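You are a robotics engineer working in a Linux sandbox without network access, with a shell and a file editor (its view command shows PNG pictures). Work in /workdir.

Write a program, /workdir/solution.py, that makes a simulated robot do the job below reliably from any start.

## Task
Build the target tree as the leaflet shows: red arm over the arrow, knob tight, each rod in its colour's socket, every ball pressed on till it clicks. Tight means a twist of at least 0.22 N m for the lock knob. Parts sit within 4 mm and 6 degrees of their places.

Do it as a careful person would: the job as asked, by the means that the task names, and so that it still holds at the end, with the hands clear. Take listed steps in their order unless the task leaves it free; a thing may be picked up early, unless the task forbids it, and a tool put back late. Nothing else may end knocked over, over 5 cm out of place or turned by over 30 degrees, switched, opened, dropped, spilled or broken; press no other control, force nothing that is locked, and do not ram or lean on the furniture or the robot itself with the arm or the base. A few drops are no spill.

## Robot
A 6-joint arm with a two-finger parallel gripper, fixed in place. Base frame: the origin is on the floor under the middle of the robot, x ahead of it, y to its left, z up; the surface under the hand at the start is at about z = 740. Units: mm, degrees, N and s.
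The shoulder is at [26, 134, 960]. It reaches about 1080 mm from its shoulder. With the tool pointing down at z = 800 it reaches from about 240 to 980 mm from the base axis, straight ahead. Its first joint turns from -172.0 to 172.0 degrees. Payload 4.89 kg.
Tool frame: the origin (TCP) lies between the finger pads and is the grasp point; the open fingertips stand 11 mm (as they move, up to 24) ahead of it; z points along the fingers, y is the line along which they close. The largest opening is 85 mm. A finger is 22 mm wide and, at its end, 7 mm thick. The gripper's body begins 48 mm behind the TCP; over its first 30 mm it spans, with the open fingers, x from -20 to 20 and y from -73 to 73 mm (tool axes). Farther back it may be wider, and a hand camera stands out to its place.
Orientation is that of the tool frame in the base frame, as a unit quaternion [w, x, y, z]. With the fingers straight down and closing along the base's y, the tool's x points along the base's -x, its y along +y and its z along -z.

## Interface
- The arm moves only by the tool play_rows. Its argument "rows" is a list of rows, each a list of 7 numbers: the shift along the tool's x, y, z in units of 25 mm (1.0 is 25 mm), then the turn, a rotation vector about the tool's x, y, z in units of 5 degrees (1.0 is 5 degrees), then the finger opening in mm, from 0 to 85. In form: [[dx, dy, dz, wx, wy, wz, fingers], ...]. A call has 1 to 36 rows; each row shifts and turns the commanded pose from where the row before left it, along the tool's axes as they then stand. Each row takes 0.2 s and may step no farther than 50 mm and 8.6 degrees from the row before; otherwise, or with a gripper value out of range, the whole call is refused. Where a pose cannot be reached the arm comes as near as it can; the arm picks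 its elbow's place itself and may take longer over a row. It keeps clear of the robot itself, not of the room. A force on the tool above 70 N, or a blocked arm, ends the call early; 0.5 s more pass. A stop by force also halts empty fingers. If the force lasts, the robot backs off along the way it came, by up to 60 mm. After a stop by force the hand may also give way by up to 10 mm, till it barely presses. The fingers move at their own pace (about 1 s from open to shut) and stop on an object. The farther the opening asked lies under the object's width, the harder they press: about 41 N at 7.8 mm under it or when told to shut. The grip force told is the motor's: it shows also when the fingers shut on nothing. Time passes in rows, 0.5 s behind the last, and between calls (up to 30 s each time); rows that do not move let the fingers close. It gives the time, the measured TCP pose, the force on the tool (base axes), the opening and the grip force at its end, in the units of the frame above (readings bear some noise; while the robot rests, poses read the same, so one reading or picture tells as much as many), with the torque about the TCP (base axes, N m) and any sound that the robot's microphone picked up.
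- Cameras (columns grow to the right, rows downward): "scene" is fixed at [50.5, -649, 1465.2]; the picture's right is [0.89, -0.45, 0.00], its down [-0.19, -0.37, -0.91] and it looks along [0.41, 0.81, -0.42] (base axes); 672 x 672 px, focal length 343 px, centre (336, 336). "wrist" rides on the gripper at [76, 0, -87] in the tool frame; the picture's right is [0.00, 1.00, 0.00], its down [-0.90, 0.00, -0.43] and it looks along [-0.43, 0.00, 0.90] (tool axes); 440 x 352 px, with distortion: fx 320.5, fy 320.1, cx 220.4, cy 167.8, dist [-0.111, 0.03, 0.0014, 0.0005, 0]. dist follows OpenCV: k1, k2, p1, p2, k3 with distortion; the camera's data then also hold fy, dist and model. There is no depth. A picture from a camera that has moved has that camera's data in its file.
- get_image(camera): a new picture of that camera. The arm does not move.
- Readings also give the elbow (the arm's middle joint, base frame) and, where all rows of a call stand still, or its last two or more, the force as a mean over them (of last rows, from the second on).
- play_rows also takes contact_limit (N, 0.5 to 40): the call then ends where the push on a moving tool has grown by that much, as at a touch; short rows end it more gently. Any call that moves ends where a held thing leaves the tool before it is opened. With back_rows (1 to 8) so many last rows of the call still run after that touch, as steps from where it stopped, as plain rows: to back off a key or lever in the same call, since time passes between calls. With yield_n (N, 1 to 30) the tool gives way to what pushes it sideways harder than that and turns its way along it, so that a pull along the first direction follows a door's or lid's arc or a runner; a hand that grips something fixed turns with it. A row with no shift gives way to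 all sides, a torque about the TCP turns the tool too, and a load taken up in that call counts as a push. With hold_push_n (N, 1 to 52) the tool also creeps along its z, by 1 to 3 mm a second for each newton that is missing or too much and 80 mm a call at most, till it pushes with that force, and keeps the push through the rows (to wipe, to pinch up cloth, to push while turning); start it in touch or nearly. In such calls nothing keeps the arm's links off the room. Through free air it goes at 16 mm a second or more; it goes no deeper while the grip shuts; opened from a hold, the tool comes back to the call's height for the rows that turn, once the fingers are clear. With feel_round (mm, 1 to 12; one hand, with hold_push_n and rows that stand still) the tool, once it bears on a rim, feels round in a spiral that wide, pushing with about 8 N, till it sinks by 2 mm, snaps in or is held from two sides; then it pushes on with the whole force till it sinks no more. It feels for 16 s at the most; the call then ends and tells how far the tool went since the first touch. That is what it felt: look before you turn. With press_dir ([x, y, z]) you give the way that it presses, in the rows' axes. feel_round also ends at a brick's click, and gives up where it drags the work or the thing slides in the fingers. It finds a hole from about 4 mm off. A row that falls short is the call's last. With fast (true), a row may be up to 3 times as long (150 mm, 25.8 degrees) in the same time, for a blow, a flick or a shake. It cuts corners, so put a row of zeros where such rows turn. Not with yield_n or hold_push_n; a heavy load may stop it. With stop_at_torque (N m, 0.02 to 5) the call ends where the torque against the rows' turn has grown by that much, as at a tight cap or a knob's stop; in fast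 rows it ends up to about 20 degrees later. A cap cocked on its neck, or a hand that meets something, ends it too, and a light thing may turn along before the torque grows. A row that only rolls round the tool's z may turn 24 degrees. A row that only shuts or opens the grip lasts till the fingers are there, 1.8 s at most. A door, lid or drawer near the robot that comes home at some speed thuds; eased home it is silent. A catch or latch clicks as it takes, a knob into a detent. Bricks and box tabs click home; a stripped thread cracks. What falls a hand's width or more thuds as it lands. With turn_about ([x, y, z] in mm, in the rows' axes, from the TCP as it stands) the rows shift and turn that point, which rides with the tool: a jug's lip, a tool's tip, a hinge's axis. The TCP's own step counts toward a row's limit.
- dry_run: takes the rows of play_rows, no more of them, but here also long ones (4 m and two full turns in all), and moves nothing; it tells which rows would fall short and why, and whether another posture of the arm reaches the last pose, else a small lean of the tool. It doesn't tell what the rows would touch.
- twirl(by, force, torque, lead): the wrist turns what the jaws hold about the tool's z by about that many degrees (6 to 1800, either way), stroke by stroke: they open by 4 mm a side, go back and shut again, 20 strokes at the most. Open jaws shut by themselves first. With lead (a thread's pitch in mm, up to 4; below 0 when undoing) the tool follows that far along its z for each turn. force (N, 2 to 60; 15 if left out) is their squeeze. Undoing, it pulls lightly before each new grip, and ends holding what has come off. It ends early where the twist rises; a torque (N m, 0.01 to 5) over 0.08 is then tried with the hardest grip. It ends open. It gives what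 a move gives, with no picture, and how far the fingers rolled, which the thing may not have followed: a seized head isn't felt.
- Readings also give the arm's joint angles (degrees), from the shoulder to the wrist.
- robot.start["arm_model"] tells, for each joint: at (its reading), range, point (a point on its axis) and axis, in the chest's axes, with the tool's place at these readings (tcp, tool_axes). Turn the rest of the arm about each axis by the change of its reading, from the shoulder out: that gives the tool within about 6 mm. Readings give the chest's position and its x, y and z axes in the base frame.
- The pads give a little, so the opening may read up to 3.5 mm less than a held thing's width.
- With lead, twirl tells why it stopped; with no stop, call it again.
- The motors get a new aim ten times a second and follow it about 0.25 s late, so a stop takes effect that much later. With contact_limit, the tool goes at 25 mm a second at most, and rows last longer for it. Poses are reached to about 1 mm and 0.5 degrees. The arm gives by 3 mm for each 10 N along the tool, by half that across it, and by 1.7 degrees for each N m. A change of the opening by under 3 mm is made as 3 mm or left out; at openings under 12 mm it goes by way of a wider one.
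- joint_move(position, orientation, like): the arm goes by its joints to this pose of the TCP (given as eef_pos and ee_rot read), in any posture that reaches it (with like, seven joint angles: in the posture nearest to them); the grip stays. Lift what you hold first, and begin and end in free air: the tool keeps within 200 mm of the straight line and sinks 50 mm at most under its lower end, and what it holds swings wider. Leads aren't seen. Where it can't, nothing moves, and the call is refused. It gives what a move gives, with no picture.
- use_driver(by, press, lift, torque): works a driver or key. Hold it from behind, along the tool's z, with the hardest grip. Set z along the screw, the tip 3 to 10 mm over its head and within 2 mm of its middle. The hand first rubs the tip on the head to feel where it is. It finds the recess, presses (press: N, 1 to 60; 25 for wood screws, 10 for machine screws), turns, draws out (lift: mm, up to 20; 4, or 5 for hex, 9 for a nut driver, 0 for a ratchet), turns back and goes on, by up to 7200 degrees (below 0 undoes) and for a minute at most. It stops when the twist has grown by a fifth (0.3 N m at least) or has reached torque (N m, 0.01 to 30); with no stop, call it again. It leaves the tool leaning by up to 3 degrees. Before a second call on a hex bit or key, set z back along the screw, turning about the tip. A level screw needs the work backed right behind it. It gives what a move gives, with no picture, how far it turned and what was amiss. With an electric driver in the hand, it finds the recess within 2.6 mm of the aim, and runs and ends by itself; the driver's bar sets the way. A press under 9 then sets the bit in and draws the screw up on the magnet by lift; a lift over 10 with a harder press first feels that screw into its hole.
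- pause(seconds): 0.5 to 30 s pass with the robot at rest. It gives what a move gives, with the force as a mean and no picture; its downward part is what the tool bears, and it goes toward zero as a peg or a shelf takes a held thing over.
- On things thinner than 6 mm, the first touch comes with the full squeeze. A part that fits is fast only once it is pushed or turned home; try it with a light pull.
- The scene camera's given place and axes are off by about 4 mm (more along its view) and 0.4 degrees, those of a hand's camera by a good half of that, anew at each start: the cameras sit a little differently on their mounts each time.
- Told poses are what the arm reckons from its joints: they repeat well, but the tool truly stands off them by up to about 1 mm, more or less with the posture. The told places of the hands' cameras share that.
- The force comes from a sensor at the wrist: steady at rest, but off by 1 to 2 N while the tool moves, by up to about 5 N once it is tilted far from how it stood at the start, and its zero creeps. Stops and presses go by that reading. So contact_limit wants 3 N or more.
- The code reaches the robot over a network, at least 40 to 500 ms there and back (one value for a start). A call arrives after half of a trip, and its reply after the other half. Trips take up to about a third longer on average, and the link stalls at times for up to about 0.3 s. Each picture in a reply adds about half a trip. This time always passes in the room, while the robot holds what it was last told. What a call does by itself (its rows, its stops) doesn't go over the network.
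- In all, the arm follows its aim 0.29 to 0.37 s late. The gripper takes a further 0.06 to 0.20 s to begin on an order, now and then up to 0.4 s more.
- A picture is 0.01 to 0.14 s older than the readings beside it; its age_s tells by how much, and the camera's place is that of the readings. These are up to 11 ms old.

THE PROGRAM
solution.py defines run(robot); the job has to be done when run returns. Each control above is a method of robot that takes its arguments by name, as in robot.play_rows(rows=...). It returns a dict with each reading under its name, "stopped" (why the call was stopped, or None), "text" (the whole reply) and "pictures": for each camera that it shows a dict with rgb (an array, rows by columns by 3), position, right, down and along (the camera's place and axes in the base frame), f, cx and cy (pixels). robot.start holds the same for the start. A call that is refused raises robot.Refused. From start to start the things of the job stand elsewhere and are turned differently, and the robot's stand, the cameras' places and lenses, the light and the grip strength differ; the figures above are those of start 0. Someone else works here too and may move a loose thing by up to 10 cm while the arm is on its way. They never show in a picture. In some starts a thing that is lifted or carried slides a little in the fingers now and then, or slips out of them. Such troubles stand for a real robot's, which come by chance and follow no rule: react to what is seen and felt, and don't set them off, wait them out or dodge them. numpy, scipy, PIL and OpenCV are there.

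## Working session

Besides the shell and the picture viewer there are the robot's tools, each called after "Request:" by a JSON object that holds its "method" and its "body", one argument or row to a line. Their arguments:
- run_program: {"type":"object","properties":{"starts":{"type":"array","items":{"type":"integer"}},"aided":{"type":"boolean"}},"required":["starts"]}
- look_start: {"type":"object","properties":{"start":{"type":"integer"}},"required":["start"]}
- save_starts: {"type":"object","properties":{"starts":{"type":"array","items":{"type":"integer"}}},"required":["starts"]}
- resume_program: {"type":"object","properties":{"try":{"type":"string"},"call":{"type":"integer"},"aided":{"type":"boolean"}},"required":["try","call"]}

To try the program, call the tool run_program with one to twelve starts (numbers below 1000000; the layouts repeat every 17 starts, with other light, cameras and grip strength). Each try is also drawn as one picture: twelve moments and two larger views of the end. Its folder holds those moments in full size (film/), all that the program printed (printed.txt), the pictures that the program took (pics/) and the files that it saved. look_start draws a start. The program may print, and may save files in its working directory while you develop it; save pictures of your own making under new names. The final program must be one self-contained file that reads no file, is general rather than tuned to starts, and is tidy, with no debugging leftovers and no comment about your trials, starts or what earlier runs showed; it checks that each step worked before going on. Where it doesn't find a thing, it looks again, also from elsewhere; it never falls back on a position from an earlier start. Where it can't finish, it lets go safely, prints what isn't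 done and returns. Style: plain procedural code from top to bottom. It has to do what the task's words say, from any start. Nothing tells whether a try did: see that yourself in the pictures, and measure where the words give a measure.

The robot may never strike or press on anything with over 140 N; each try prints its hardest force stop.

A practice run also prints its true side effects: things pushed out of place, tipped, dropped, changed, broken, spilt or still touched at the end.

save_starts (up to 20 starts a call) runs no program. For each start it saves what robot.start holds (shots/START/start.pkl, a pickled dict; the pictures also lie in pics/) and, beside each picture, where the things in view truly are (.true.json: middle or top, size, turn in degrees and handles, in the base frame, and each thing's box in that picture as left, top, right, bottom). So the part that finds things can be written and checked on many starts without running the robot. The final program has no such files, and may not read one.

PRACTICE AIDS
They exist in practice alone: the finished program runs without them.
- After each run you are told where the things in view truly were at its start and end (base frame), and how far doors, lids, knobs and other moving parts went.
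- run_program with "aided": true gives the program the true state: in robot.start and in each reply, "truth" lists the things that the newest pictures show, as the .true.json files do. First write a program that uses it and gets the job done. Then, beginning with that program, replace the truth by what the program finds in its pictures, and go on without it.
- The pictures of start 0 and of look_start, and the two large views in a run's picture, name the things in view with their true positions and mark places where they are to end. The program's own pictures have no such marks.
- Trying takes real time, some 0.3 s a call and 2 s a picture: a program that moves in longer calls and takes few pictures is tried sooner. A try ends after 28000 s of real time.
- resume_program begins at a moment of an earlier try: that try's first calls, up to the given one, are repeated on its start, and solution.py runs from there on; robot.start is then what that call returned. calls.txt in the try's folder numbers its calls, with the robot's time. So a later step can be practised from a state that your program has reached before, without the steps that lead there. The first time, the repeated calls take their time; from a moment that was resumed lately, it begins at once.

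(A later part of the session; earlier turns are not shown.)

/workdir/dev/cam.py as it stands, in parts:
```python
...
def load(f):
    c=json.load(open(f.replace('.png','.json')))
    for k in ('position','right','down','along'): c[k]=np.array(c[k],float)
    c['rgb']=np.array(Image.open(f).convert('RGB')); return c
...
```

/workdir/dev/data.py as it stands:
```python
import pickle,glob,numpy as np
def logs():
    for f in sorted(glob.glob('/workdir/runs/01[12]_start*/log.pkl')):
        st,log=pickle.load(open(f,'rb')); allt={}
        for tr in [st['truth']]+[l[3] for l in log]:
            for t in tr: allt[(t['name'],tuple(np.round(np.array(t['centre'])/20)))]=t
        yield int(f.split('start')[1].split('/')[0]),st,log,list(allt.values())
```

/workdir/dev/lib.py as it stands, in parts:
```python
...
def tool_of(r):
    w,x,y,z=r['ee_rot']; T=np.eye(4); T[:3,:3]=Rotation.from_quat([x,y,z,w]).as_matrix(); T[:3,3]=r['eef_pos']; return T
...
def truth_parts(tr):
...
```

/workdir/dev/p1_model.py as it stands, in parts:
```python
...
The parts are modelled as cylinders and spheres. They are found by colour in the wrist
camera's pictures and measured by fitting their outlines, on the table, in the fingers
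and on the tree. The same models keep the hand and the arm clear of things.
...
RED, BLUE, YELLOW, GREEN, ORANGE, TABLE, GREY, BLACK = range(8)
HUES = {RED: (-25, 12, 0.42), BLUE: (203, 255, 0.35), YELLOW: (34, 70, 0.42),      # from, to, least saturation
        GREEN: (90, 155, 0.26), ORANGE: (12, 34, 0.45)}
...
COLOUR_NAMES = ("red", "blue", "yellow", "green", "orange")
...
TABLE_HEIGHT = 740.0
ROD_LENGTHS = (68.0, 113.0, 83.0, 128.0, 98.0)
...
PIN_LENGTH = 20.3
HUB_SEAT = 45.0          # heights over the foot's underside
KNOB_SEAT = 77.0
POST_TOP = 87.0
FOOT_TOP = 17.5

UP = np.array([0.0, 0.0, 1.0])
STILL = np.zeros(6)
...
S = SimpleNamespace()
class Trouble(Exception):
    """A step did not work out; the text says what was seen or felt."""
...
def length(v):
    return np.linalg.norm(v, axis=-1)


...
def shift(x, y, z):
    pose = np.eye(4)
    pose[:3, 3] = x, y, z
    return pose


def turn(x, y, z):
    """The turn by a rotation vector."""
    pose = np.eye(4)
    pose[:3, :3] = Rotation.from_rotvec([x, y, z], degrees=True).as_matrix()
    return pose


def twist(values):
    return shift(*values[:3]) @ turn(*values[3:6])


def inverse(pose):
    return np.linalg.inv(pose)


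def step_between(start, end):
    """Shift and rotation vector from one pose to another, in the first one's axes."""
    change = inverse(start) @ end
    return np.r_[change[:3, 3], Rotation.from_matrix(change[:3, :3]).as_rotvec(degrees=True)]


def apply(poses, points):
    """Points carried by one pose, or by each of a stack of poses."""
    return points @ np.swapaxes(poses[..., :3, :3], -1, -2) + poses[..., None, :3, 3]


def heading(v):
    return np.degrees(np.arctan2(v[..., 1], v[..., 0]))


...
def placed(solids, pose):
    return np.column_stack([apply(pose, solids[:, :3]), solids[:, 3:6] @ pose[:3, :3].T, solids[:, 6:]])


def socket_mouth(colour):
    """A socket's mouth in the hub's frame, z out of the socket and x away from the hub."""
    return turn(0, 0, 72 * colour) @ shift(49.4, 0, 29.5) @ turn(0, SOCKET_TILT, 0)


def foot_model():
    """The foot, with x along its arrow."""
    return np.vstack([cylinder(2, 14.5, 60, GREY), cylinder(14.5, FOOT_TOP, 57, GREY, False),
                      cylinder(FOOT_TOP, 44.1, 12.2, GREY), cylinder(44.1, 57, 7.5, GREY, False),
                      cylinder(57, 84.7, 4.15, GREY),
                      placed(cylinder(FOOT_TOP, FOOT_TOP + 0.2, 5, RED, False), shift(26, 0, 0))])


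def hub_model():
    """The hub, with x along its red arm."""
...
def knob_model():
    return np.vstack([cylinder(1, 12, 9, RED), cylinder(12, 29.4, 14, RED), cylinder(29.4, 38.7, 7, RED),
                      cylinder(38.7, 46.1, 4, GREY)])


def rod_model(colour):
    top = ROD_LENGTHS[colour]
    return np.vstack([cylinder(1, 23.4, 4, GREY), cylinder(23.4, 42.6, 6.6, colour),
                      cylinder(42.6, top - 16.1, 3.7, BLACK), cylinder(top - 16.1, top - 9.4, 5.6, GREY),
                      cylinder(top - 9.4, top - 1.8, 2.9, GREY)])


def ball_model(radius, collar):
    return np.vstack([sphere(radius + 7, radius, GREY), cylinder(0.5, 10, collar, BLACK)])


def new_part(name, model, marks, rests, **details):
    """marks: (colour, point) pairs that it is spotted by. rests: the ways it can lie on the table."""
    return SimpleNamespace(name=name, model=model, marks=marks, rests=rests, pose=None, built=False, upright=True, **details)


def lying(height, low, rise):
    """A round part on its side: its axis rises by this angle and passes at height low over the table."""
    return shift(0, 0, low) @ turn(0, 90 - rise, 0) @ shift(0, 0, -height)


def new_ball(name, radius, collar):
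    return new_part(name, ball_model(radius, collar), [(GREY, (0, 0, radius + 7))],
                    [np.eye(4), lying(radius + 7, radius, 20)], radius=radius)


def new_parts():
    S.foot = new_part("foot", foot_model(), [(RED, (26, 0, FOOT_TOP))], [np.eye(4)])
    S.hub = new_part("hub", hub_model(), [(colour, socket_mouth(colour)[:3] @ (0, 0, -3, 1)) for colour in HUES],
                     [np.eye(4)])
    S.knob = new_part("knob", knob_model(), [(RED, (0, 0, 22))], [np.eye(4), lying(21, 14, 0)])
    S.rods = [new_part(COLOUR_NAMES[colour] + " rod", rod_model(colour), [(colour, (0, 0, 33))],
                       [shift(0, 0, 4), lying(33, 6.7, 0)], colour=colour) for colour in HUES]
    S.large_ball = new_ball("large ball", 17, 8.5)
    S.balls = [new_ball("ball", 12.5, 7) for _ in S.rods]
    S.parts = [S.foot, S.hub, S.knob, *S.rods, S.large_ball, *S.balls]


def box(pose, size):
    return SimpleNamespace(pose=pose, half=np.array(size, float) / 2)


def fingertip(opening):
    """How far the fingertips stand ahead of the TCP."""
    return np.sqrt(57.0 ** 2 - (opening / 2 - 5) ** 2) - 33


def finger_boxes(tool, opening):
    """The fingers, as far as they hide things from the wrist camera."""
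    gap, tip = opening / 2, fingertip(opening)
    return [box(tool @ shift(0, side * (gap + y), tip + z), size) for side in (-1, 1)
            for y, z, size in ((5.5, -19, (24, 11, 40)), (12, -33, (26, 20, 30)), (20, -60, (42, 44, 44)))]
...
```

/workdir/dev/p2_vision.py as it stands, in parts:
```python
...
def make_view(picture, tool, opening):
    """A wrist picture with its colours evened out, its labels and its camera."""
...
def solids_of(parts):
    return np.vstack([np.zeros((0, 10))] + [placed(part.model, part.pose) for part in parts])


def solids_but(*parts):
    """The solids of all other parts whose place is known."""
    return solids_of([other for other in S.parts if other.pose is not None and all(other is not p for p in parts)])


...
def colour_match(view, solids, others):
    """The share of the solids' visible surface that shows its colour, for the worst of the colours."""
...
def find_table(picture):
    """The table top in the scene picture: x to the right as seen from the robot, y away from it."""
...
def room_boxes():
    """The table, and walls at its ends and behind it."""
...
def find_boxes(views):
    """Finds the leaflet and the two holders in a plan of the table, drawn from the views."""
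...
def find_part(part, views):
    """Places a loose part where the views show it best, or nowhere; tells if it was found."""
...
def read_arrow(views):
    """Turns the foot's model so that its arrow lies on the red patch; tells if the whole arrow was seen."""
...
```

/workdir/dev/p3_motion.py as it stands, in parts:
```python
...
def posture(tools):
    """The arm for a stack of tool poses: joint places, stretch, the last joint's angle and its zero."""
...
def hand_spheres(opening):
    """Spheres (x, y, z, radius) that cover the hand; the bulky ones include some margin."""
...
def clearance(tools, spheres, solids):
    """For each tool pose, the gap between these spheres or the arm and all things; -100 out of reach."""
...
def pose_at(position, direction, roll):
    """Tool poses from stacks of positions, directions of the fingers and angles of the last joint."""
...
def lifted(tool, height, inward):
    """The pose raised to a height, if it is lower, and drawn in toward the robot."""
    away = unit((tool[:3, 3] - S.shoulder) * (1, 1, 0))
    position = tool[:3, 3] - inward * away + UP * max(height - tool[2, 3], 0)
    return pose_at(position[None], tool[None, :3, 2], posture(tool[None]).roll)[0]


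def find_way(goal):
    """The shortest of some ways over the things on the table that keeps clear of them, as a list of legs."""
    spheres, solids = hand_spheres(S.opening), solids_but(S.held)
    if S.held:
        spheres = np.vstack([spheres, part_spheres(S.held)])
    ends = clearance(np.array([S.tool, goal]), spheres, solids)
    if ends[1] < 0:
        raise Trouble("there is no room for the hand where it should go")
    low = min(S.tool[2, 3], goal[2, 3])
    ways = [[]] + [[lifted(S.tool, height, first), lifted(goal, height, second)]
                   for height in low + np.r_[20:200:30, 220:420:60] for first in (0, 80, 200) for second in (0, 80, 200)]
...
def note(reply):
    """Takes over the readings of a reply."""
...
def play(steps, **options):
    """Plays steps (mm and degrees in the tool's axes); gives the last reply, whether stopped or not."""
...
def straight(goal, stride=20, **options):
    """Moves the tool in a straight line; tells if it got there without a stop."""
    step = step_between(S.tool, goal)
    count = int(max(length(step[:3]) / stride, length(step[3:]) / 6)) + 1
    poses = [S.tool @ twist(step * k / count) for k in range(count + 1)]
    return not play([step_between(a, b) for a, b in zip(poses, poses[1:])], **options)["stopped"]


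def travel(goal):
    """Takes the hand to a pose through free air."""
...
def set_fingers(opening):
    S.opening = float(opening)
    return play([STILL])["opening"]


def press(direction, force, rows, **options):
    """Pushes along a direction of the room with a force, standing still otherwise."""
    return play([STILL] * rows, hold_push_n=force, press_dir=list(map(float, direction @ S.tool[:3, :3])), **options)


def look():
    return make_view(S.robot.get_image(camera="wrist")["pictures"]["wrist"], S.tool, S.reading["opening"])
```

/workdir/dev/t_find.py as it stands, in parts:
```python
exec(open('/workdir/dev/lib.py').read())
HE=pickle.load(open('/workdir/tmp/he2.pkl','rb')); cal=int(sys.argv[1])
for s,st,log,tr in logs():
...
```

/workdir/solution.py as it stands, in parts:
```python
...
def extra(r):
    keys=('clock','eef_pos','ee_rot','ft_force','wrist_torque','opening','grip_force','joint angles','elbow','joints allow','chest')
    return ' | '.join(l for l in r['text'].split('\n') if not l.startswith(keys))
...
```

```bash
cd /workdir && python3 - <<'E'
s=open('dev/p1_model.py').read()
a=s.index('def new_part('); b=s.index('def box(')
s=s[:a]+'''def new_part(name, model, marks, rests, **details):
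    """marks: (colour, point) pairs that it is spotted by. rests: the ways it can stand or lie on the table.

    Among the details, it is gripped at one of the heights in grips, with the fingertips bite beyond that,
    and belongs at seat in the frame of its carrier, depth below where it first touches.
    """
    return SimpleNamespace(name=name, model=model, marks=marks, rests=[np.eye(4), *rests], pose=None,
                           built=False, upright=True, **details)


def lying(height, low, rise):
    """A round part on its side: its axis rises by this angle and is low over the table at this height."""
    return shift(0, 0, low) @ turn(0, 90 - rise, 0) @ shift(0, 0, -height)


def new_ball(name, radius, collar, carrier, seat):
    return new_part(name, ball_model(radius, collar), [(GREY, (0, 0, radius + 7))], [lying(radius + 7, radius, 20)],
                    kind="ball", widths=(2 * radius,), grips=(radius + 7,), bite=radius / 2 + 4.5,
                    carrier=carrier, seat=shift(0, 0, seat), depth=8)


def new_rod(colour):
    lowest = max(ROD_LENGTHS[colour] - 51, 39)
    rod = new_part(COLOUR_NAMES[colour] + " rod", rod_model(colour), [(colour, (0, 0, 33))], [lying(33, 6.7, 0)],
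                   kind="rod", widths=(8, 14), grips=(lowest, lowest + 4, ROD_LENGTHS[colour] - 12), bite=12,
                   carrier=S.hub, seat=socket_mouth(colour) @ shift(0, 0, -PIN_LENGTH), depth=PIN_LENGTH)
    rod.rests[0] = shift(0, 0, 4)       # it stands in the holder
    return rod


def new_parts():
    S.foot = new_part("foot", foot_model(), [(RED, (26, 0, FOOT_TOP))], [])
    S.hub = new_part("hub", hub_model(), [(colour, socket_mouth(colour)[:3] @ (0, 0, -3, 1)) for colour in HUES], [],
                     kind="hub", widths=(32,), grips=(24,), bite=10,
                     carrier=S.foot, seat=shift(0, 0, HUB_SEAT), depth=POST_TOP - HUB_SEAT)
    S.knob = new_part("lock knob", knob_model(), [(RED, (0, 0, 22))], [lying(21, 14, 0)],
                      kind="knob", widths=(28,), grips=(21,), bite=10,
                      carrier=S.foot, seat=shift(0, 0, KNOB_SEAT), depth=POST_TOP - KNOB_SEAT)
    large_ball = new_ball("large ball", 17, 8.5, S.knob, 40)
    colours = np.argsort(ROD_LENGTHS)
    rods = [new_rod(colour) for colour in colours]
    balls = [new_ball("ball for the " + rod.name, 12.5, 7, rod, ROD_LENGTHS[colour] - 8) for rod, colour in zip(rods, colours)]
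    S.parts = [S.foot, S.hub, S.knob, large_ball, *rods[::-1], *balls]      # in the order of the leaflet
    S.foot.built = True


'''+s[b:]
open('dev/p1_model.py','w').write(s)
E
cat > dev/p4_job.py <<'E'


# ---------------------------------------------------------------- looking

def tree():
    return [part for part in S.parts if part.built]


def shows(part, view, share):
    """Whether a fit with this share of its outline on edges, and the colours, bear the part out."""
    return share * min(colour_match(view, solids_of([part]), solids_but(part)) / 0.5, 1) > 0.4


def from_above(position, roll):
    """The hand pointing down at a position, drawn in as far as it must be to get there."""
    tool = pose_at(position[None], -UP[None], [roll])[0]
    while not posture(tool[None]).stretch[0] < 790:
        tool = lifted(tool, 0, 10)
    return tool


def survey(again=0):
    """Pictures of the whole table from high above; with again, from other places than before."""
    S.opening = S.opening if S.held else 85.0
    width, depth = S.table_size
    columns = np.linspace(-1, 1, 4 + again % 2) * (width / 2 - 200)
    views = []
    for y, xs in ((60 + 40 * (again % 3), columns), (290 - 30 * (again % 3), columns[::-1])):
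        for x in xs:
            tool = from_above(apply(S.table, np.array([[x, y - depth / 2, SURVEY_HEIGHT]]))[0], 0)
            tool[:3, :3] = (S.table @ turn(0, 0, (0, 30, -30)[again % 3] - 90) @ turn(180, 0, 0))[:3, :3]
            travel(tool)
            views.append(look())
    return views


def find_all(views):
    """Places the boxes, the tree and the loose parts by the views."""
    find_boxes(views)
    loose = [part for part in S.parts if not part.built and part is not S.held]
    for part in loose:
        part.pose = None
    find_tree(views)
    for part in sorted(loose, key=lambda part: part.kind == "ball"):
        find_part(part, views)


def find_tree(views):
    """Finds the foot with all that is built on it."""
    parts = tree()
    if len(parts) == 1:
        S.arrow_read = False
        find_part(S.foot, views)
        return
    relative = [inverse(S.hub.pose) @ part.pose for part in parts]
    whole = new_part("tree", placed(solids_of(parts), shift(0, 0, HUB_SEAT) @ inverse(S.hub.pose)),
                     [(colour, point + HUB_SEAT * UP) for colour, point in S.hub.marks], [])
    known = S.hub.pose
    for part in parts:
        part.pose = None
    hub = whole.pose @ shift(0, 0, HUB_SEAT) if find_part(whole, views) else known
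    for part, pose in zip(parts, relative):
        part.pose = hub @ pose


def look_round(part, height):
    """Close pictures of a part from three sides."""
    views = []
    for roll in (-75, 0, 75):
        for extra in range(0, 240, 30):
            tool = from_above(part.pose[:3, 3] + (height + extra + 20 * (roll != 0)) * UP, roll)
            if clearance(tool[None], hand_spheres(S.opening), solids_but(S.held))[0] > 8:
                break
        travel(tool)
        views.append(look())
    return views


def calibrate():
    """Measures where the wrist camera truly sits on the hand, by the hub as seen from three sides."""
    before = S.hand_eye
    views = look_round(S.hub, 100)
    if fit([S.hub], views, S.hub.pose, (5, 5, 0, 0, 0, 5), (12, 8, 6, 4, 3, 2, 1.5, 1.5), calibrate=True)[0] < 0.7:
        S.hand_eye = before
        raise Trouble("the hub is not where it was seen")
    S.calibrated = True


def measure_foot():
    views = look_round(S.foot, 150)
    if fit([S.foot], views, S.foot.pose, (4, 4, 0, 0, 0, 0), (8, 5, 3, 2, 1.5))[0] < 0.5 or not read_arrow(views):
        raise Trouble("the foot is not where it was seen")
    S.arrow_read = True


def follow_tree(view):
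    """Measures the tree in a close picture."""
    parts, level = tree(), shift(0, 0, S.table[2, 3] - S.foot.pose[2, 3])
    for part in parts:
        part.pose = level @ part.pose
    if fit(parts, [view], S.foot.pose, (2, 2, 0.3, 0, 0, 1.5 * S.hub.built), (7, 5, 3, 2, 1.5))[0] < 0.4:
        raise Trouble("the tree is not where it was")


def follow_held(view):
    """Measures how the held part sits in the fingers."""
    part = S.held
    part.pose = S.tool @ part.as_gripped
    pads = S.tool @ shift(0, 0, fingertip(S.width) - part.bite)
    share = fit([part], [view], pads, (0.5, 0.5, 0.5, 0.3, 1, 1), (7, 5, 3, 2, 1.5))[0]
    part.in_hand = inverse(S.tool) @ part.pose
    return share


# ---------------------------------------------------------------- picking up

def spin_costs(pose, hold, away, opening, solids):
    """How awkward each spin of a hold about a part's axis is, going in and out along a direction."""
    tools = pose @ SPINS @ hold
    gaps = np.min([clearance(shift(*away * back) @ tools, hand_spheres(opening), solids) + back / 30
                   for back in (0, 15, 35, 60, HOVER)], axis=0)
    arm = posture(tools)
    costs = np.maximum(10 - gaps, 0) ** 2 / 8 + (arm.roll / 100) ** 2 + np.maximum(arm.stretch - 770, 0) / 10
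    return np.where(gaps > 1, costs, np.inf)


def seat_of(part):
    return part.carrier.pose @ part.seat


def seat_costs(part, hold):
    seat = seat_of(part)
    costs = spin_costs(seat, hold, seat[:3, 2], part.widths[-1] + 12, solids_but(part))
    if part is S.knob:      # leave the last joint room for the first turn
        costs += np.maximum(posture(seat @ SPINS @ hold).roll + 110, 0) / 10
    return costs


def plan_grasp(part):
    """The tool's pose in the part's frame that suits both picking it up and mounting it."""
    options = [(abs(lean) / 4 + 2 * rank, height, lean) for rank, height in enumerate(part.grips)
               for lean in (0, -10, 10, -20, 20, -30, 30, -40, 40)]
    best, grasp = np.inf, None
    for cost, height, lean in sorted(options):
        if cost >= best:
            break
        hold = shift(0, 0, height) @ turn(180, 0, 0) @ turn(0, lean, 0) @ shift(0, 0, part.bite - fingertip(part.widths[-1]))
        costs = cost + spin_costs(part.pose, hold, UP, part.widths[-1] + 16, solids_but())
        if costs.min() < best:
            costs += seat_costs(part, hold) if part is S.hub else seat_costs(part, hold).min()
        if costs.min() < best:
            best, grasp = costs.min(), SPINS[costs.argmin()] @ hold
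    if grasp is None:
        raise Trouble(f"the {part.name} cannot be gripped where it is")
    return grasp


def pick(part):
    grasp = plan_grasp(part)
    S.opening = part.widths[-1] + 16.0
    travel(shift(0, 0, HOVER) @ part.pose @ grasp)
    views = []
    for reaches in ((8, 5, 3, 2, 1.5), (5, 3, 2, 1.5)):
        views.append(look())
        share = fit([part], views, shift(*part.pose[:3, 3]), (3, 3, 0, 0, 0, 3), reaches)[0]
        if not shows(part, views[-1], share):
            raise Trouble(f"the {part.name} is not where it was seen")
        if len(views) == 1:
            straight(shift(0, 0, HOVER - 8) @ part.pose @ grasp)
        if not straight(part.pose @ grasp, contact_limit=8):
            raise Trouble(f"the hand touched something on its way to the {part.name}")
    S.width = set_fingers(0)
    if not part.widths[0] - 3.5 < S.width < part.widths[-1] + 1.5:
        set_fingers(part.widths[-1] + 16)
        raise Trouble(f"the fingers did not get the {part.name} properly")
    S.held, part.in_hand = part, inverse(S.tool) @ part.pose
    part.as_gripped = shift(0, -(part.in_hand @ (0, 0, part.grips[0], 1))[1], 0) @ part.in_hand
    follow_held(look())
    straight(shift(0, 0, 40) @ S.tool, stride=10)


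# ---------------------------------------------------------------- mounting

def height_over_seat(part):
    return (inverse(seat_of(part)) @ part.pose)[2, 3]


def line_up(part):
    """Brings the held part just over its seat, measuring both in the same pictures; gives the seated pose."""
    spin = np.eye(4)
    if part is not S.hub:
        costs = seat_costs(part, inverse(part.in_hand))
        if costs.min() == np.inf:
            raise Trouble(f"there is no room to mount the {part.name} as it is held")
        spin = SPINS[costs.argmin()]

    def hover(gap):
        return seat_of(part) @ spin @ shift(0, 0, part.depth + gap) @ inverse(part.in_hand)

    travel(hover(35))
    for count in range(5):
        view = look()
        follow_held(view)
        follow_tree(view)
        if part.carrier is not S.foot and part.carrier.kind == "rod":
            fit([part.carrier], [view], part.carrier.pose @ shift(0, 0, 10), (0, 0, 0, 0.5, 0.5, 0))
        if count and length(step_between(S.tool, hover(6))[:2]) < 0.8:
            break
        if not straight(hover(6), contact_limit=8):
            raise Trouble(f"the {part.name} touched something on its way to its seat")
    return seat_of(part) @ spin


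def lower(part, seated):
    """Lowers the part along its seat's axis till it touches; gives how far over its seat it is then."""
    straight(seated @ shift(0, 0, -4) @ inverse(part.in_hand), stride=2, contact_limit=4)
    return height_over_seat(part)


def let_go(part, axis):
    """Takes the push off, opens the fingers and draws the hand back."""
    press(-axis, 1.5, 6)
    S.held = None
    set_fingers(S.width + 12)


def tighten(knob):
    """Turns the knob onto its thread while pushing lightly, then twirls it tight."""
    room = min(160 - posture(S.tool[None]).roll[0], 280)
    play([(0, 0, 0, 0, 0, 8)] * int(room / 8), hold_push_n=6, turn_about=list(map(float, knob.in_hand[:3, 3])))
    let_go(knob, UP)
    straight(shift(*(S.foot.pose - S.tool)[:2, 3], 0) @ S.tool)
    for _ in range(4):
        reply = note(S.robot.twirl(by=1440, force=15, lead=1.25, torque=0.3))
        if reply["stopped"]:
            break
    S.opening = reply["opening"]
    if "twist" not in (reply["stopped"] or ""):
        raise Trouble("the knob did not get tight")


def mount(part):
    seated = line_up(part)
    axis = seated[:3, 2]
    if lower(part, seated) > part.depth - (2 if part.kind == "knob" else 3.5):
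        press(-axis, 8, 4, feel_round=4)
    if part.kind == "knob":
        if height_over_seat(part) > part.depth - 1.5:
            raise Trouble("the knob did not find the post")
        tighten(part)
    elif part.kind == "ball":
        if not any("snap" in press(-axis, force, 8)["text"] for force in (12, 18, 26)):
            raise Trouble(f"the {part.name} did not click")
        let_go(part, axis)
    else:
        press(-axis, 8, 6)
        if height_over_seat(part) > 3:
            raise Trouble(f"the {part.name} did not go home")
        let_go(part, axis)
    part.pose, part.built = seated, True
    if part.kind == "rod":
        part.pose = seat_of(part) @ shift(0, 0, 10) @ turn(0, 1, 0) @ shift(0, 0, -10)
    straight(shift(*axis * 60) @ S.tool, stride=12)
    view = look()
    follow_tree(view)
    spread = {"hub": (0.3, 0.3, 0.3, 0, 0, 3), "rod": (0, 0, 0, 0.5, 0.5, 0)}.get(part.kind, STILL)
    share = fit([part], [view], part.pose @ shift(0, 0, 10), spread)[0]
    if not shows(part, view, share):
        print(f"the {part.name} is not seen in its place")


# ---------------------------------------------------------------- the job

def begin(robot):
    vars(S).clear()
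    S.robot, S.held, S.gain, S.hand_eye, S.calibrated, S.arrow_read = robot, None, None, np.eye(4), False, False
    S.opening = 85.0
    note(robot.start)
    S.shoulder = np.add(robot.start["chest position"], robot.start["arm_model"]["point"][0])
    new_parts()
    find_table(robot.start["pictures"]["scene"])
    S.boxes = room_boxes()
    straight(shift(0, 0, max(TABLE_HEIGHT + SURVEY_HEIGHT - S.tool[2, 3], 0)) @ S.tool, stride=40)


def run(robot):
    begin(robot)
    views = survey()
    find_all(views)
    calibrate()
    find_all(views)
    measure_foot()
    for part in S.parts[1:]:
        pick(part)
        mount(part)
    straight(shift(0, 0, 100) @ S.tool)
E
python3 - <<'E'
s=open('/workdir/dev/p1_model.py').read()
s=s.replace("UP = np.array(","SURVEY_HEIGHT = 340.0    # of the TCP over the table, well above the leaflet\nHOVER = 85.0             # how far over a grip the hand stops to look\n\nUP = np.array(")
s=s.replace('''def twist(values):''','''SPINS = np.array([turn(0, 0, angle) for angle in range(0, 360, 10)])


def twist(values):''')
open('/workdir/dev/p1_model.py','w').write(s)
E
cat > dev/debug.py <<'E'


# ======== development wrapper
import pickle as _pickle, sys as _sys, time as _time, traceback as _tb
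np.set_printoptions(suppress=True, linewidth=200, precision=1)
_LOG=[]; _D=SimpleNamespace(truth=None,n=0,out=[],hook=None)
def _say(*a):
    _D.out.append(' '.join(map(str,a)))
_print=print
def print(*a):
    _say('PRINT',*a); _print(*a)
class _Robot:
    def __init__(s,r): s.r=r; s.start=r.start; s.Refused=r.Refused
    def __getattr__(s,name):
        def f(**k):
            r=getattr(s.r,name)(**k); _D.n+=1
            _LOG.append((name,k,r))
            if name=='get_image': _D.truth=r.get('truth')
            else:
                keys=('clock','eef_pos','ee_rot','ft_force','wrist_torque','opening','grip_force','joint angles','elbow','joints allow','chest')
                ex=' | '.join(l for l in r['text'].split('\n') if not l.startswith(keys)).replace('the force on the tool changed by as much as was asked; the commanded pose now lies on the row\'s line, as far along as the tool got','CONTACT')
                h=''
                if S.held and S.held.carrier.pose is not None:
                    t=shift(*r['eef_pos']); t[:3,:3]=Rotation.from_quat(np.roll(r['ee_rot'],-1)).as_matrix(); h=(inverse(seat_of(S.held))@t@S.held.in_hand)[:3,3]
                    h='seat%s'%h if length(h)<80 else ''
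                _say('  #%d'%_D.n,_sys._getframe(2).f_code.co_name,len(k.get('rows',[])),{a:b for a,b in k.items() if a not in('rows','press_dir','turn_about')} or '','t',r['clock'],r['eef_pos'],'F',r['ft_force'],'o',r['opening'],h,ex[:260])
            return r
        return f
def _true(part):
    if not _D.truth or part.pose is None or part.name=='tree': return ''
    key={'foot':'tree foot','hub':'hub','lock knob':'knob','large ball':'large'}.get(part.name) or ('target ball' if 'ball' in part.name else part.name.replace(' ',' target '))
    L={'foot':87,'hub':33,'lock knob':48,'large ball':41}.get(part.name) or (32 if 'ball' in part.name else ROD_LENGTHS[COLOUR_NAMES.index(part.name.split()[0])])
    c=apply(part.pose,np.array([[4.2*(part.name=='hub'),0,L/2]]))[0]
    ts=[t for t in _D.truth if key in t['name']]
    if not ts: return ''
    t=min(ts,key=lambda t:length(c-t['centre']))
    s='err%s tilt %.1f/%s'%(c-t['centre'],np.degrees(np.arccos(np.clip(part.pose[2,2],-1,1))),t['tilt'])
    if part.name in('foot','hub'): s+=' yaw %.1f'%((heading(part.pose[:3,0])-t['yaw']+270)%360-180)
    return s
_fit=fit
def fit(parts,views,frame,*a,**k):
    p0=parts[0].pose; r=_fit(parts,views,frame,*a,**k); who=_sys._getframe(1).f_code.co_name
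    if who not in('candidates','find_part'):
        d=step_between(frame,parts[0].pose@inverse(p0)@frame); p=parts[-1] if len(parts)==1 else parts[1]
        _say('    fit #%d'%_D.n,who,p.name,'%.2f/%d'%r,d,_true(p))
        if _D.hook: _D.hook(who,parts,views[-1])
    return r
def _wrap(name,after=None):
    f=globals()[name]
    def g(*a,**k):
        t=_time.time(); _say(name.upper(),getattr(a[0],'name','') if a else '')
        r=f(*a,**k)
        if after: _say('   ',name,'%.1fs'%(_time.time()-t),after(r,*a))
        return r
    globals()[name]=g
_wrap('find_all',lambda r,*a:[(p.name[-9:],None if p.pose is None else p.pose[:3,3].round().tolist(),*(() if p.pose is None or p.pose[2,2]>0.8 else ('lying',))) for p in S.parts]+[len(S.boxes)])
_wrap('calibrate',lambda r,*a:step_between(np.eye(4),S.hand_eye).round(2).tolist())
_wrap('plan_grasp',lambda r,p:('lean %.0f'%np.degrees(np.arccos(np.clip(-r[2,2],-1,1))),r[:3,3],'roll %.0f'%posture((p.pose@r)[None]).roll[0]))
for _n in ('pick','mount','survey'): _wrap(_n)
_run=run
def run(robot):
    t=_time.time()
    try: _run(_Robot(robot))
    except Exception: _say(_tb.format_exc()); _print(_tb.format_exc()[-500:])
    _print('built',sum(p.built for p in S.parts)-1,'of 13; sim %.0f s, real %.0f s, calls %d'%(S.reading['clock'],_time.time()-t,_D.n))
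    open('debug.txt','w').write('\n'.join(_D.out))
    for name,k,r in _LOG:
        for p in r.get('pictures',{}).values(): p['rgb']=cv2.imencode('.png',p['rgb'])[1]
    _pickle.dump((robot.start,_LOG),open('log.pkl','wb'))
E
cat > dev/build.sh <<'E'
#!/bin/bash
cd /workdir
cat dev/p[0-9]_*.py > tmp/clean.py
if [ "$1" = final ]; then cp tmp/clean.py solution.py; else cat tmp/clean.py dev/debug.py $1 > solution.py; fi
python3 -m py_compile solution.py && rm -rf __pycache__ && wc -l solution.py
E
chmod +x dev/build.sh; dev/build.sh
cat > dev/t_plan.py <<'E'
exec(open('/workdir/dev/lib.py').read())
HE=pickle.load(open('/workdir/tmp/he2.pkl','rb'))
for s,st,log,tr in logs():
    if len(sys.argv)>1 and str(s) not in sys.argv[1:]: continue
    S.gain=None; S.hand_eye=HE[s]; S.held=None; S.shoulder=np.array([60,0,960.])
    vs=[make_view(l[1],tool_of(l[2]),l[2]['opening']) for l in log if l[0]=='survey']
    find_table(st['pictures']['scene']); new_parts(); find_boxes(vs)
    TP,TB=truth_parts(tr); S.tool=tool_of(log[7][2]); out=[]; t0=time.time()
    assert abs(posture(S.tool[None]).roll[0]-log[7][2]['joint angles'][6])<1 and length(posture(S.tool[None]).joints[0,4]-log[7][2]['elbow'])<140
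    for p in S.parts:
        t=[t for t in TP if t.name==p.name.replace('lock ','').split(' for')[0]][0]; TP=[q for q in TP if q is not t]; p.pose=t.pose
    for p in S.parts[1:]:
        try:
            g=plan_grasp(p); S.opening=p.widths[-1]+16; w=find_way(shift(0,0,HOVER)@p.pose@g)
            S.tool=shift(0,0,40)@p.pose@g; S.held=p; p.in_hand=inverse(g); S.opening=0; S.width=p.widths[-1]
            c=seat_costs(p,g); sp=SPINS[c.argmin()] if p is not S.hub else np.eye(4)
            w2=find_way(seat_of(p)@sp@shift(0,0,p.depth+35)@g)
            out.append('%s:%.0f,%.0f,c%.0f,h%.0f'%(p.name[:2],np.degrees(np.arccos(-g[2,2])),g[2,3],c.min(),max(l[:,2,3].max() for l in w2)-740))
        except Trouble as e: out.append(str(e))
        p.pose=seat_of(p)@sp; S.held=None; S.tool=p.pose@shift(0,0,60)@g
    print(s,' '.join(out),'%.0fs'%(time.time()-t0),flush=True)
E
sed -i 's/spheres, solids = hand_spheres(S.opening), solids_but(S.held)/spheres, solids = hand_spheres(S.width if S.held else S.opening), solids_but(S.held)/' dev/p3_motion.py
OMP_NUM_THREADS=1 python3 dev/t_plan.py
```

```text
1147 solution.py
17 hu:0,37,c0,h159 lo:0,34,c1,h156 la:nan,34,c0,h194 gr:10,89,c0,h185 bl:0,74,c0,h171 or:nan,59,c0,h213 ye:0,51,c0,h150 re:nan,51,c0,h235 ba:nan,32,c0,h212 ba:0,32,c0,h189 ba:nan,32,c0,h212 ba:0,32,c0,h216 ba:20,31,c0,h230 5s
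18 hu:0,37,c0,h159 lo:0,34,c1,h156 la:nan,34,c0,h194 gr:30,87,c0,h185 bl:0,74,c0,h171 or:10,59,c0,h213 ye:0,51,c0,h150 re:nan,51,c0,h150 ba:0,32,c0,h176 ba:0,32,c0,h189 ba:10,32,c0,h203 ba:nan,32,c0,h216 ba:40,29,c0,h239 7s
19 hu:0,37,c0,h159 lo:0,34,c1,h156 la:nan,34,c0,h194 gr:0,89,c0,h184 bl:0,74,c0,h228 or:0,59,c0,h157 ye:0,51,c0,h150 re:0,51,c0,h205 ba:nan,32,c0,h182 ba:0,32,c0,h189 ba:nan,32,c0,h202 ba:0,32,c0,h216 ba:10,32,c0,h229 6s
20 hu:0,37,c0,h159 lo:nan,34,c1,h156 la:0,34,c0,h194 gr:0,89,c0,h184 bl:10,74,c0,h198 or:10,59,c0,h157 ye:0,51,c0,h235 re:0,51,c0,h150 ba:0,32,c0,h176 ba:0,32,c0,h212 ba:0,32,c0,h202 ba:10,32,c0,h217 ba:40,29,c0,h409 6s
21 hu:0,37,c0,h159 lo:0,34,c1,h156 la:nan,34,c0,h194 gr:0,89,c0,h213 bl:0,74,c0,h198 or:0,59,c0,h157 ye:0,51,c0,h205 re:0,51,c0,h150 ba:0,32,c0,h212 ba:nan,32,c0,h189 ba:20,31,c0,h201 ba:20,31,c0,h217 ba:0,32,c0,h229 6s
22 hu:0,37,c0,h159 lo:nan,34,c1,h156 la:0,34,c0,h194 gr:0,89,c0,h184 bl:nan,74,c0,h198 or:0,59,c0,h213 ye:0,51,c0,h150 re:0,51,c0,h205 ba:0,32,c0,h212 ba:nan,32,c0,h189 ba:nan,32,c0,h212 ba:0,32,c0,h216 ba:10,32,c0,h230 6s
23 hu:0,37,c0,h159 lo:nan,34,c1,h156 la:0,34,c0,h194 gr:10,89,c0,h185 bl:0,74,c0,h198 or:0,59,c0,h157 ye:10,51,c0,h151 re:nan,51,c0,h150 ba:10,32,c0,h182 ba:10,32,c0,h190 ba:0,32,c0,h202 ba:0,32,c0,h216 ba:20,31,c0,h230 8s
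24 hu:0,37,c0,h159 lo:nan,34,c1,h156 la:0,34,c0,h194 gr:10,89,c0,h185 bl:nan,74,c0,h171 or:20,58,c0,h212 ye:0,51,c0,h150 re:0,51,c0,h235 ba:20,31,c0,h211 ba:0,32,c0,h189 ba:30,31,c0,h204 ba:nan,32,c0,h216 ba:20,31,c0,h230 7s
25 hu:0,37,c0,h159 lo:0,34,c1,h156 la:nan,34,c0,h194 gr:10,89,c0,h185 bl:nan,74,c0,h171 or:0,59,c0,h183 ye:0,51,c0,h150 re:nan,51,c0,h150 ba:0,32,c0,h176 ba:10,32,c0,h212 ba:0,32,c0,h202 ba:0,32,c0,h216 ba:20,31,c0,h230 5s
26 hu:0,37,c0,h159 lo:0,34,c1,h156 la:nan,34,c0,h194 gr:0,89,c0,h184 bl:0,74,c0,h228 or:0,59,c0,h157 ye:0,51,c0,h235 re:0,51,c0,h150 ba:0,32,c0,h176 ba:0,32,c0,h189 ba:10,32,c0,h203 ba:0,32,c0,h216 ba:30,31,c0,h227 9s
28 hu:0,37,c0,h159 lo:0,34,c1,h156 la:0,34,c0,h194 gr:0,89,c0,h184 bl:0,74,c0,h171 or:0,59,c0,h157 ye:0,51,c0,h235 re:0,51,c0,h150 ba:nan,32,c0,h176 ba:0,32,c0,h212 ba:nan,32,c0,h202 ba:0,32,c0,h216 ba:30,31,c0,h225 5s
29 hu:0,37,c0,h159 lo:nan,34,c1,h156 la:10,34,c0,h194 gr:0,89,c0,h184 bl:20,73,c0,h197 or:0,59,c0,h157 ye:0,51,c0,h235 re:0,51,c0,h150 ba:0,32,c0,h176 ba:0,32,c0,h212 ba:0,32,c0,h202 ba:30,31,c0,h217 ba:0,32,c0,h229 6s
31 hu:0,37,c0,h159 lo:nan,34,c1,h156 la:40,31,c0,h191 gr:0,89,c0,h184 bl:30,72,c0,h172 or:0,59,c0,h157 ye:0,51,c0,h235 re:0,51,c0,h150 ba:0,32,c0,h176 ba:nan,32,c0,h212 ba:0,32,c0,h352 ba:40,29,c0,h217 ba:nan,32,c0,h229 6s
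32 hu:0,37,c0,h159 lo:0,34,c1,h156 la:nan,34,c0,h194 gr:0,89,c0,h184 bl:20,73,c0,h197 or:0,59,c0,h157 ye:0,51,c0,h235 re:10,51,c0,h151 ba:20,31,c0,h211 ba:0,32,c0,h189 ba:nan,32,c0,h202 ba:30,31,c0,h217 ba:20,31,c0,h226 6s
33 hu:0,37,c0,h159 lo:nan,34,c1,h156 la:nan,34,c0,h194 gr:0,89,c0,h184 bl:0,74,c0,h198 or:0,59,c0,h213 ye:0,51,c0,h150 re:0,51,c0,h205 ba:nan,32,c0,h212 ba:0,32,c0,h189 ba:nan,32,c0,h212 ba:nan,32,c0,h216 ba:nan,32,c0,h229 6s/workdir/dev/t_plan.py:18: RuntimeWarning: invalid value encountered in arccos
  out.append('%s:%.0f,%.0f,c%.0f,h%.0f'%(p.name[:2],np.degrees(np.arccos(-g[2,2])),g[2,3],c.min(),max(l[:,2,3].max() for l in w2)-740))
```

```bash
cd /workdir
dev/build.sh
```

```text
1147 solution.py
```

Request:
{"method": "run_program", "body": {
  "starts": [17],
  "aided": true
}}

```text
start 17: the program ran to its end; ended at 682 s after 290 calls; force stops 0; side effects: none; picture: runs/013_start17/film.png
truly, at the start (base frame, mm): target tree foot middle [517.0, 455.0, 784.0], turned -67.0 degrees; five-arm hub middle [351.0, 617.0, 757.0], turned -168.0 degrees; red target rod middle [775.0, 421.0, 778.0], turned -37.0 degrees; yellow target rod middle [739.0, 448.0, 785.0], turned -37.0 degrees; green target rod middle [811.0, 394.0, 808.0], turned -37.0 degrees; lock knob middle [448.0, 691.0, 764.0], turned -125.0 degrees; target ball middle [656.0, 402.0, 756.0], turned -158.0 degrees; target ball middle [640.0, 200.0, 756.0], turned 88.0 degrees; target ball middle [592.0, 326.0, 756.0], turned -22.0 degrees; large target ball middle [553.0, 283.0, 761.0], turned -30.0 degrees
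truly, at the end (base frame, mm): target tree foot middle [515.0, 457.0, 784.0], turned -70.0 degrees; five-arm hub middle [511.0, 455.0, 802.0], turned -70.0 degrees; blue target rod middle [518.0, 389.0, 846.0], turned -18.0 degrees; yellow target rod middle [573.0, 440.0, 833.0], turned -21.0 degrees; green target rod middle [555.0, 516.0, 853.0], turned -20.0 degrees; orange target rod middle [476.0, 507.0, 840.0], turned -18.0 degrees; lock knob middle [515.0, 457.0, 841.0], turned -55.0 degrees; target ball middle [575.0, 545.0, 916.0], turned -173.0 degrees; target ball middle [443.0, 430.0, 864.0], turned -141.0 degrees; target ball middle [519.0, 358.0, 903.0], turned 77.0 degrees; target ball middle [458.0, 529.0, 890.0], turned 137.0 degrees; target ball middle [596.0, 433.0, 877.0], turned -29.0 degrees; large target ball middle [515.0, 457.0, 878.0], turned -20.0 degrees; target tree leaflet middle [774.0, 694.0, 873.0], turned -50.0 degrees; rod holder middle [811.0, 394.0, 752.0], turned -37.0 degrees
the ball for the red rod is not seen in its place
built 13 of 13; sim 682 s, real 790 s, calls 290
```

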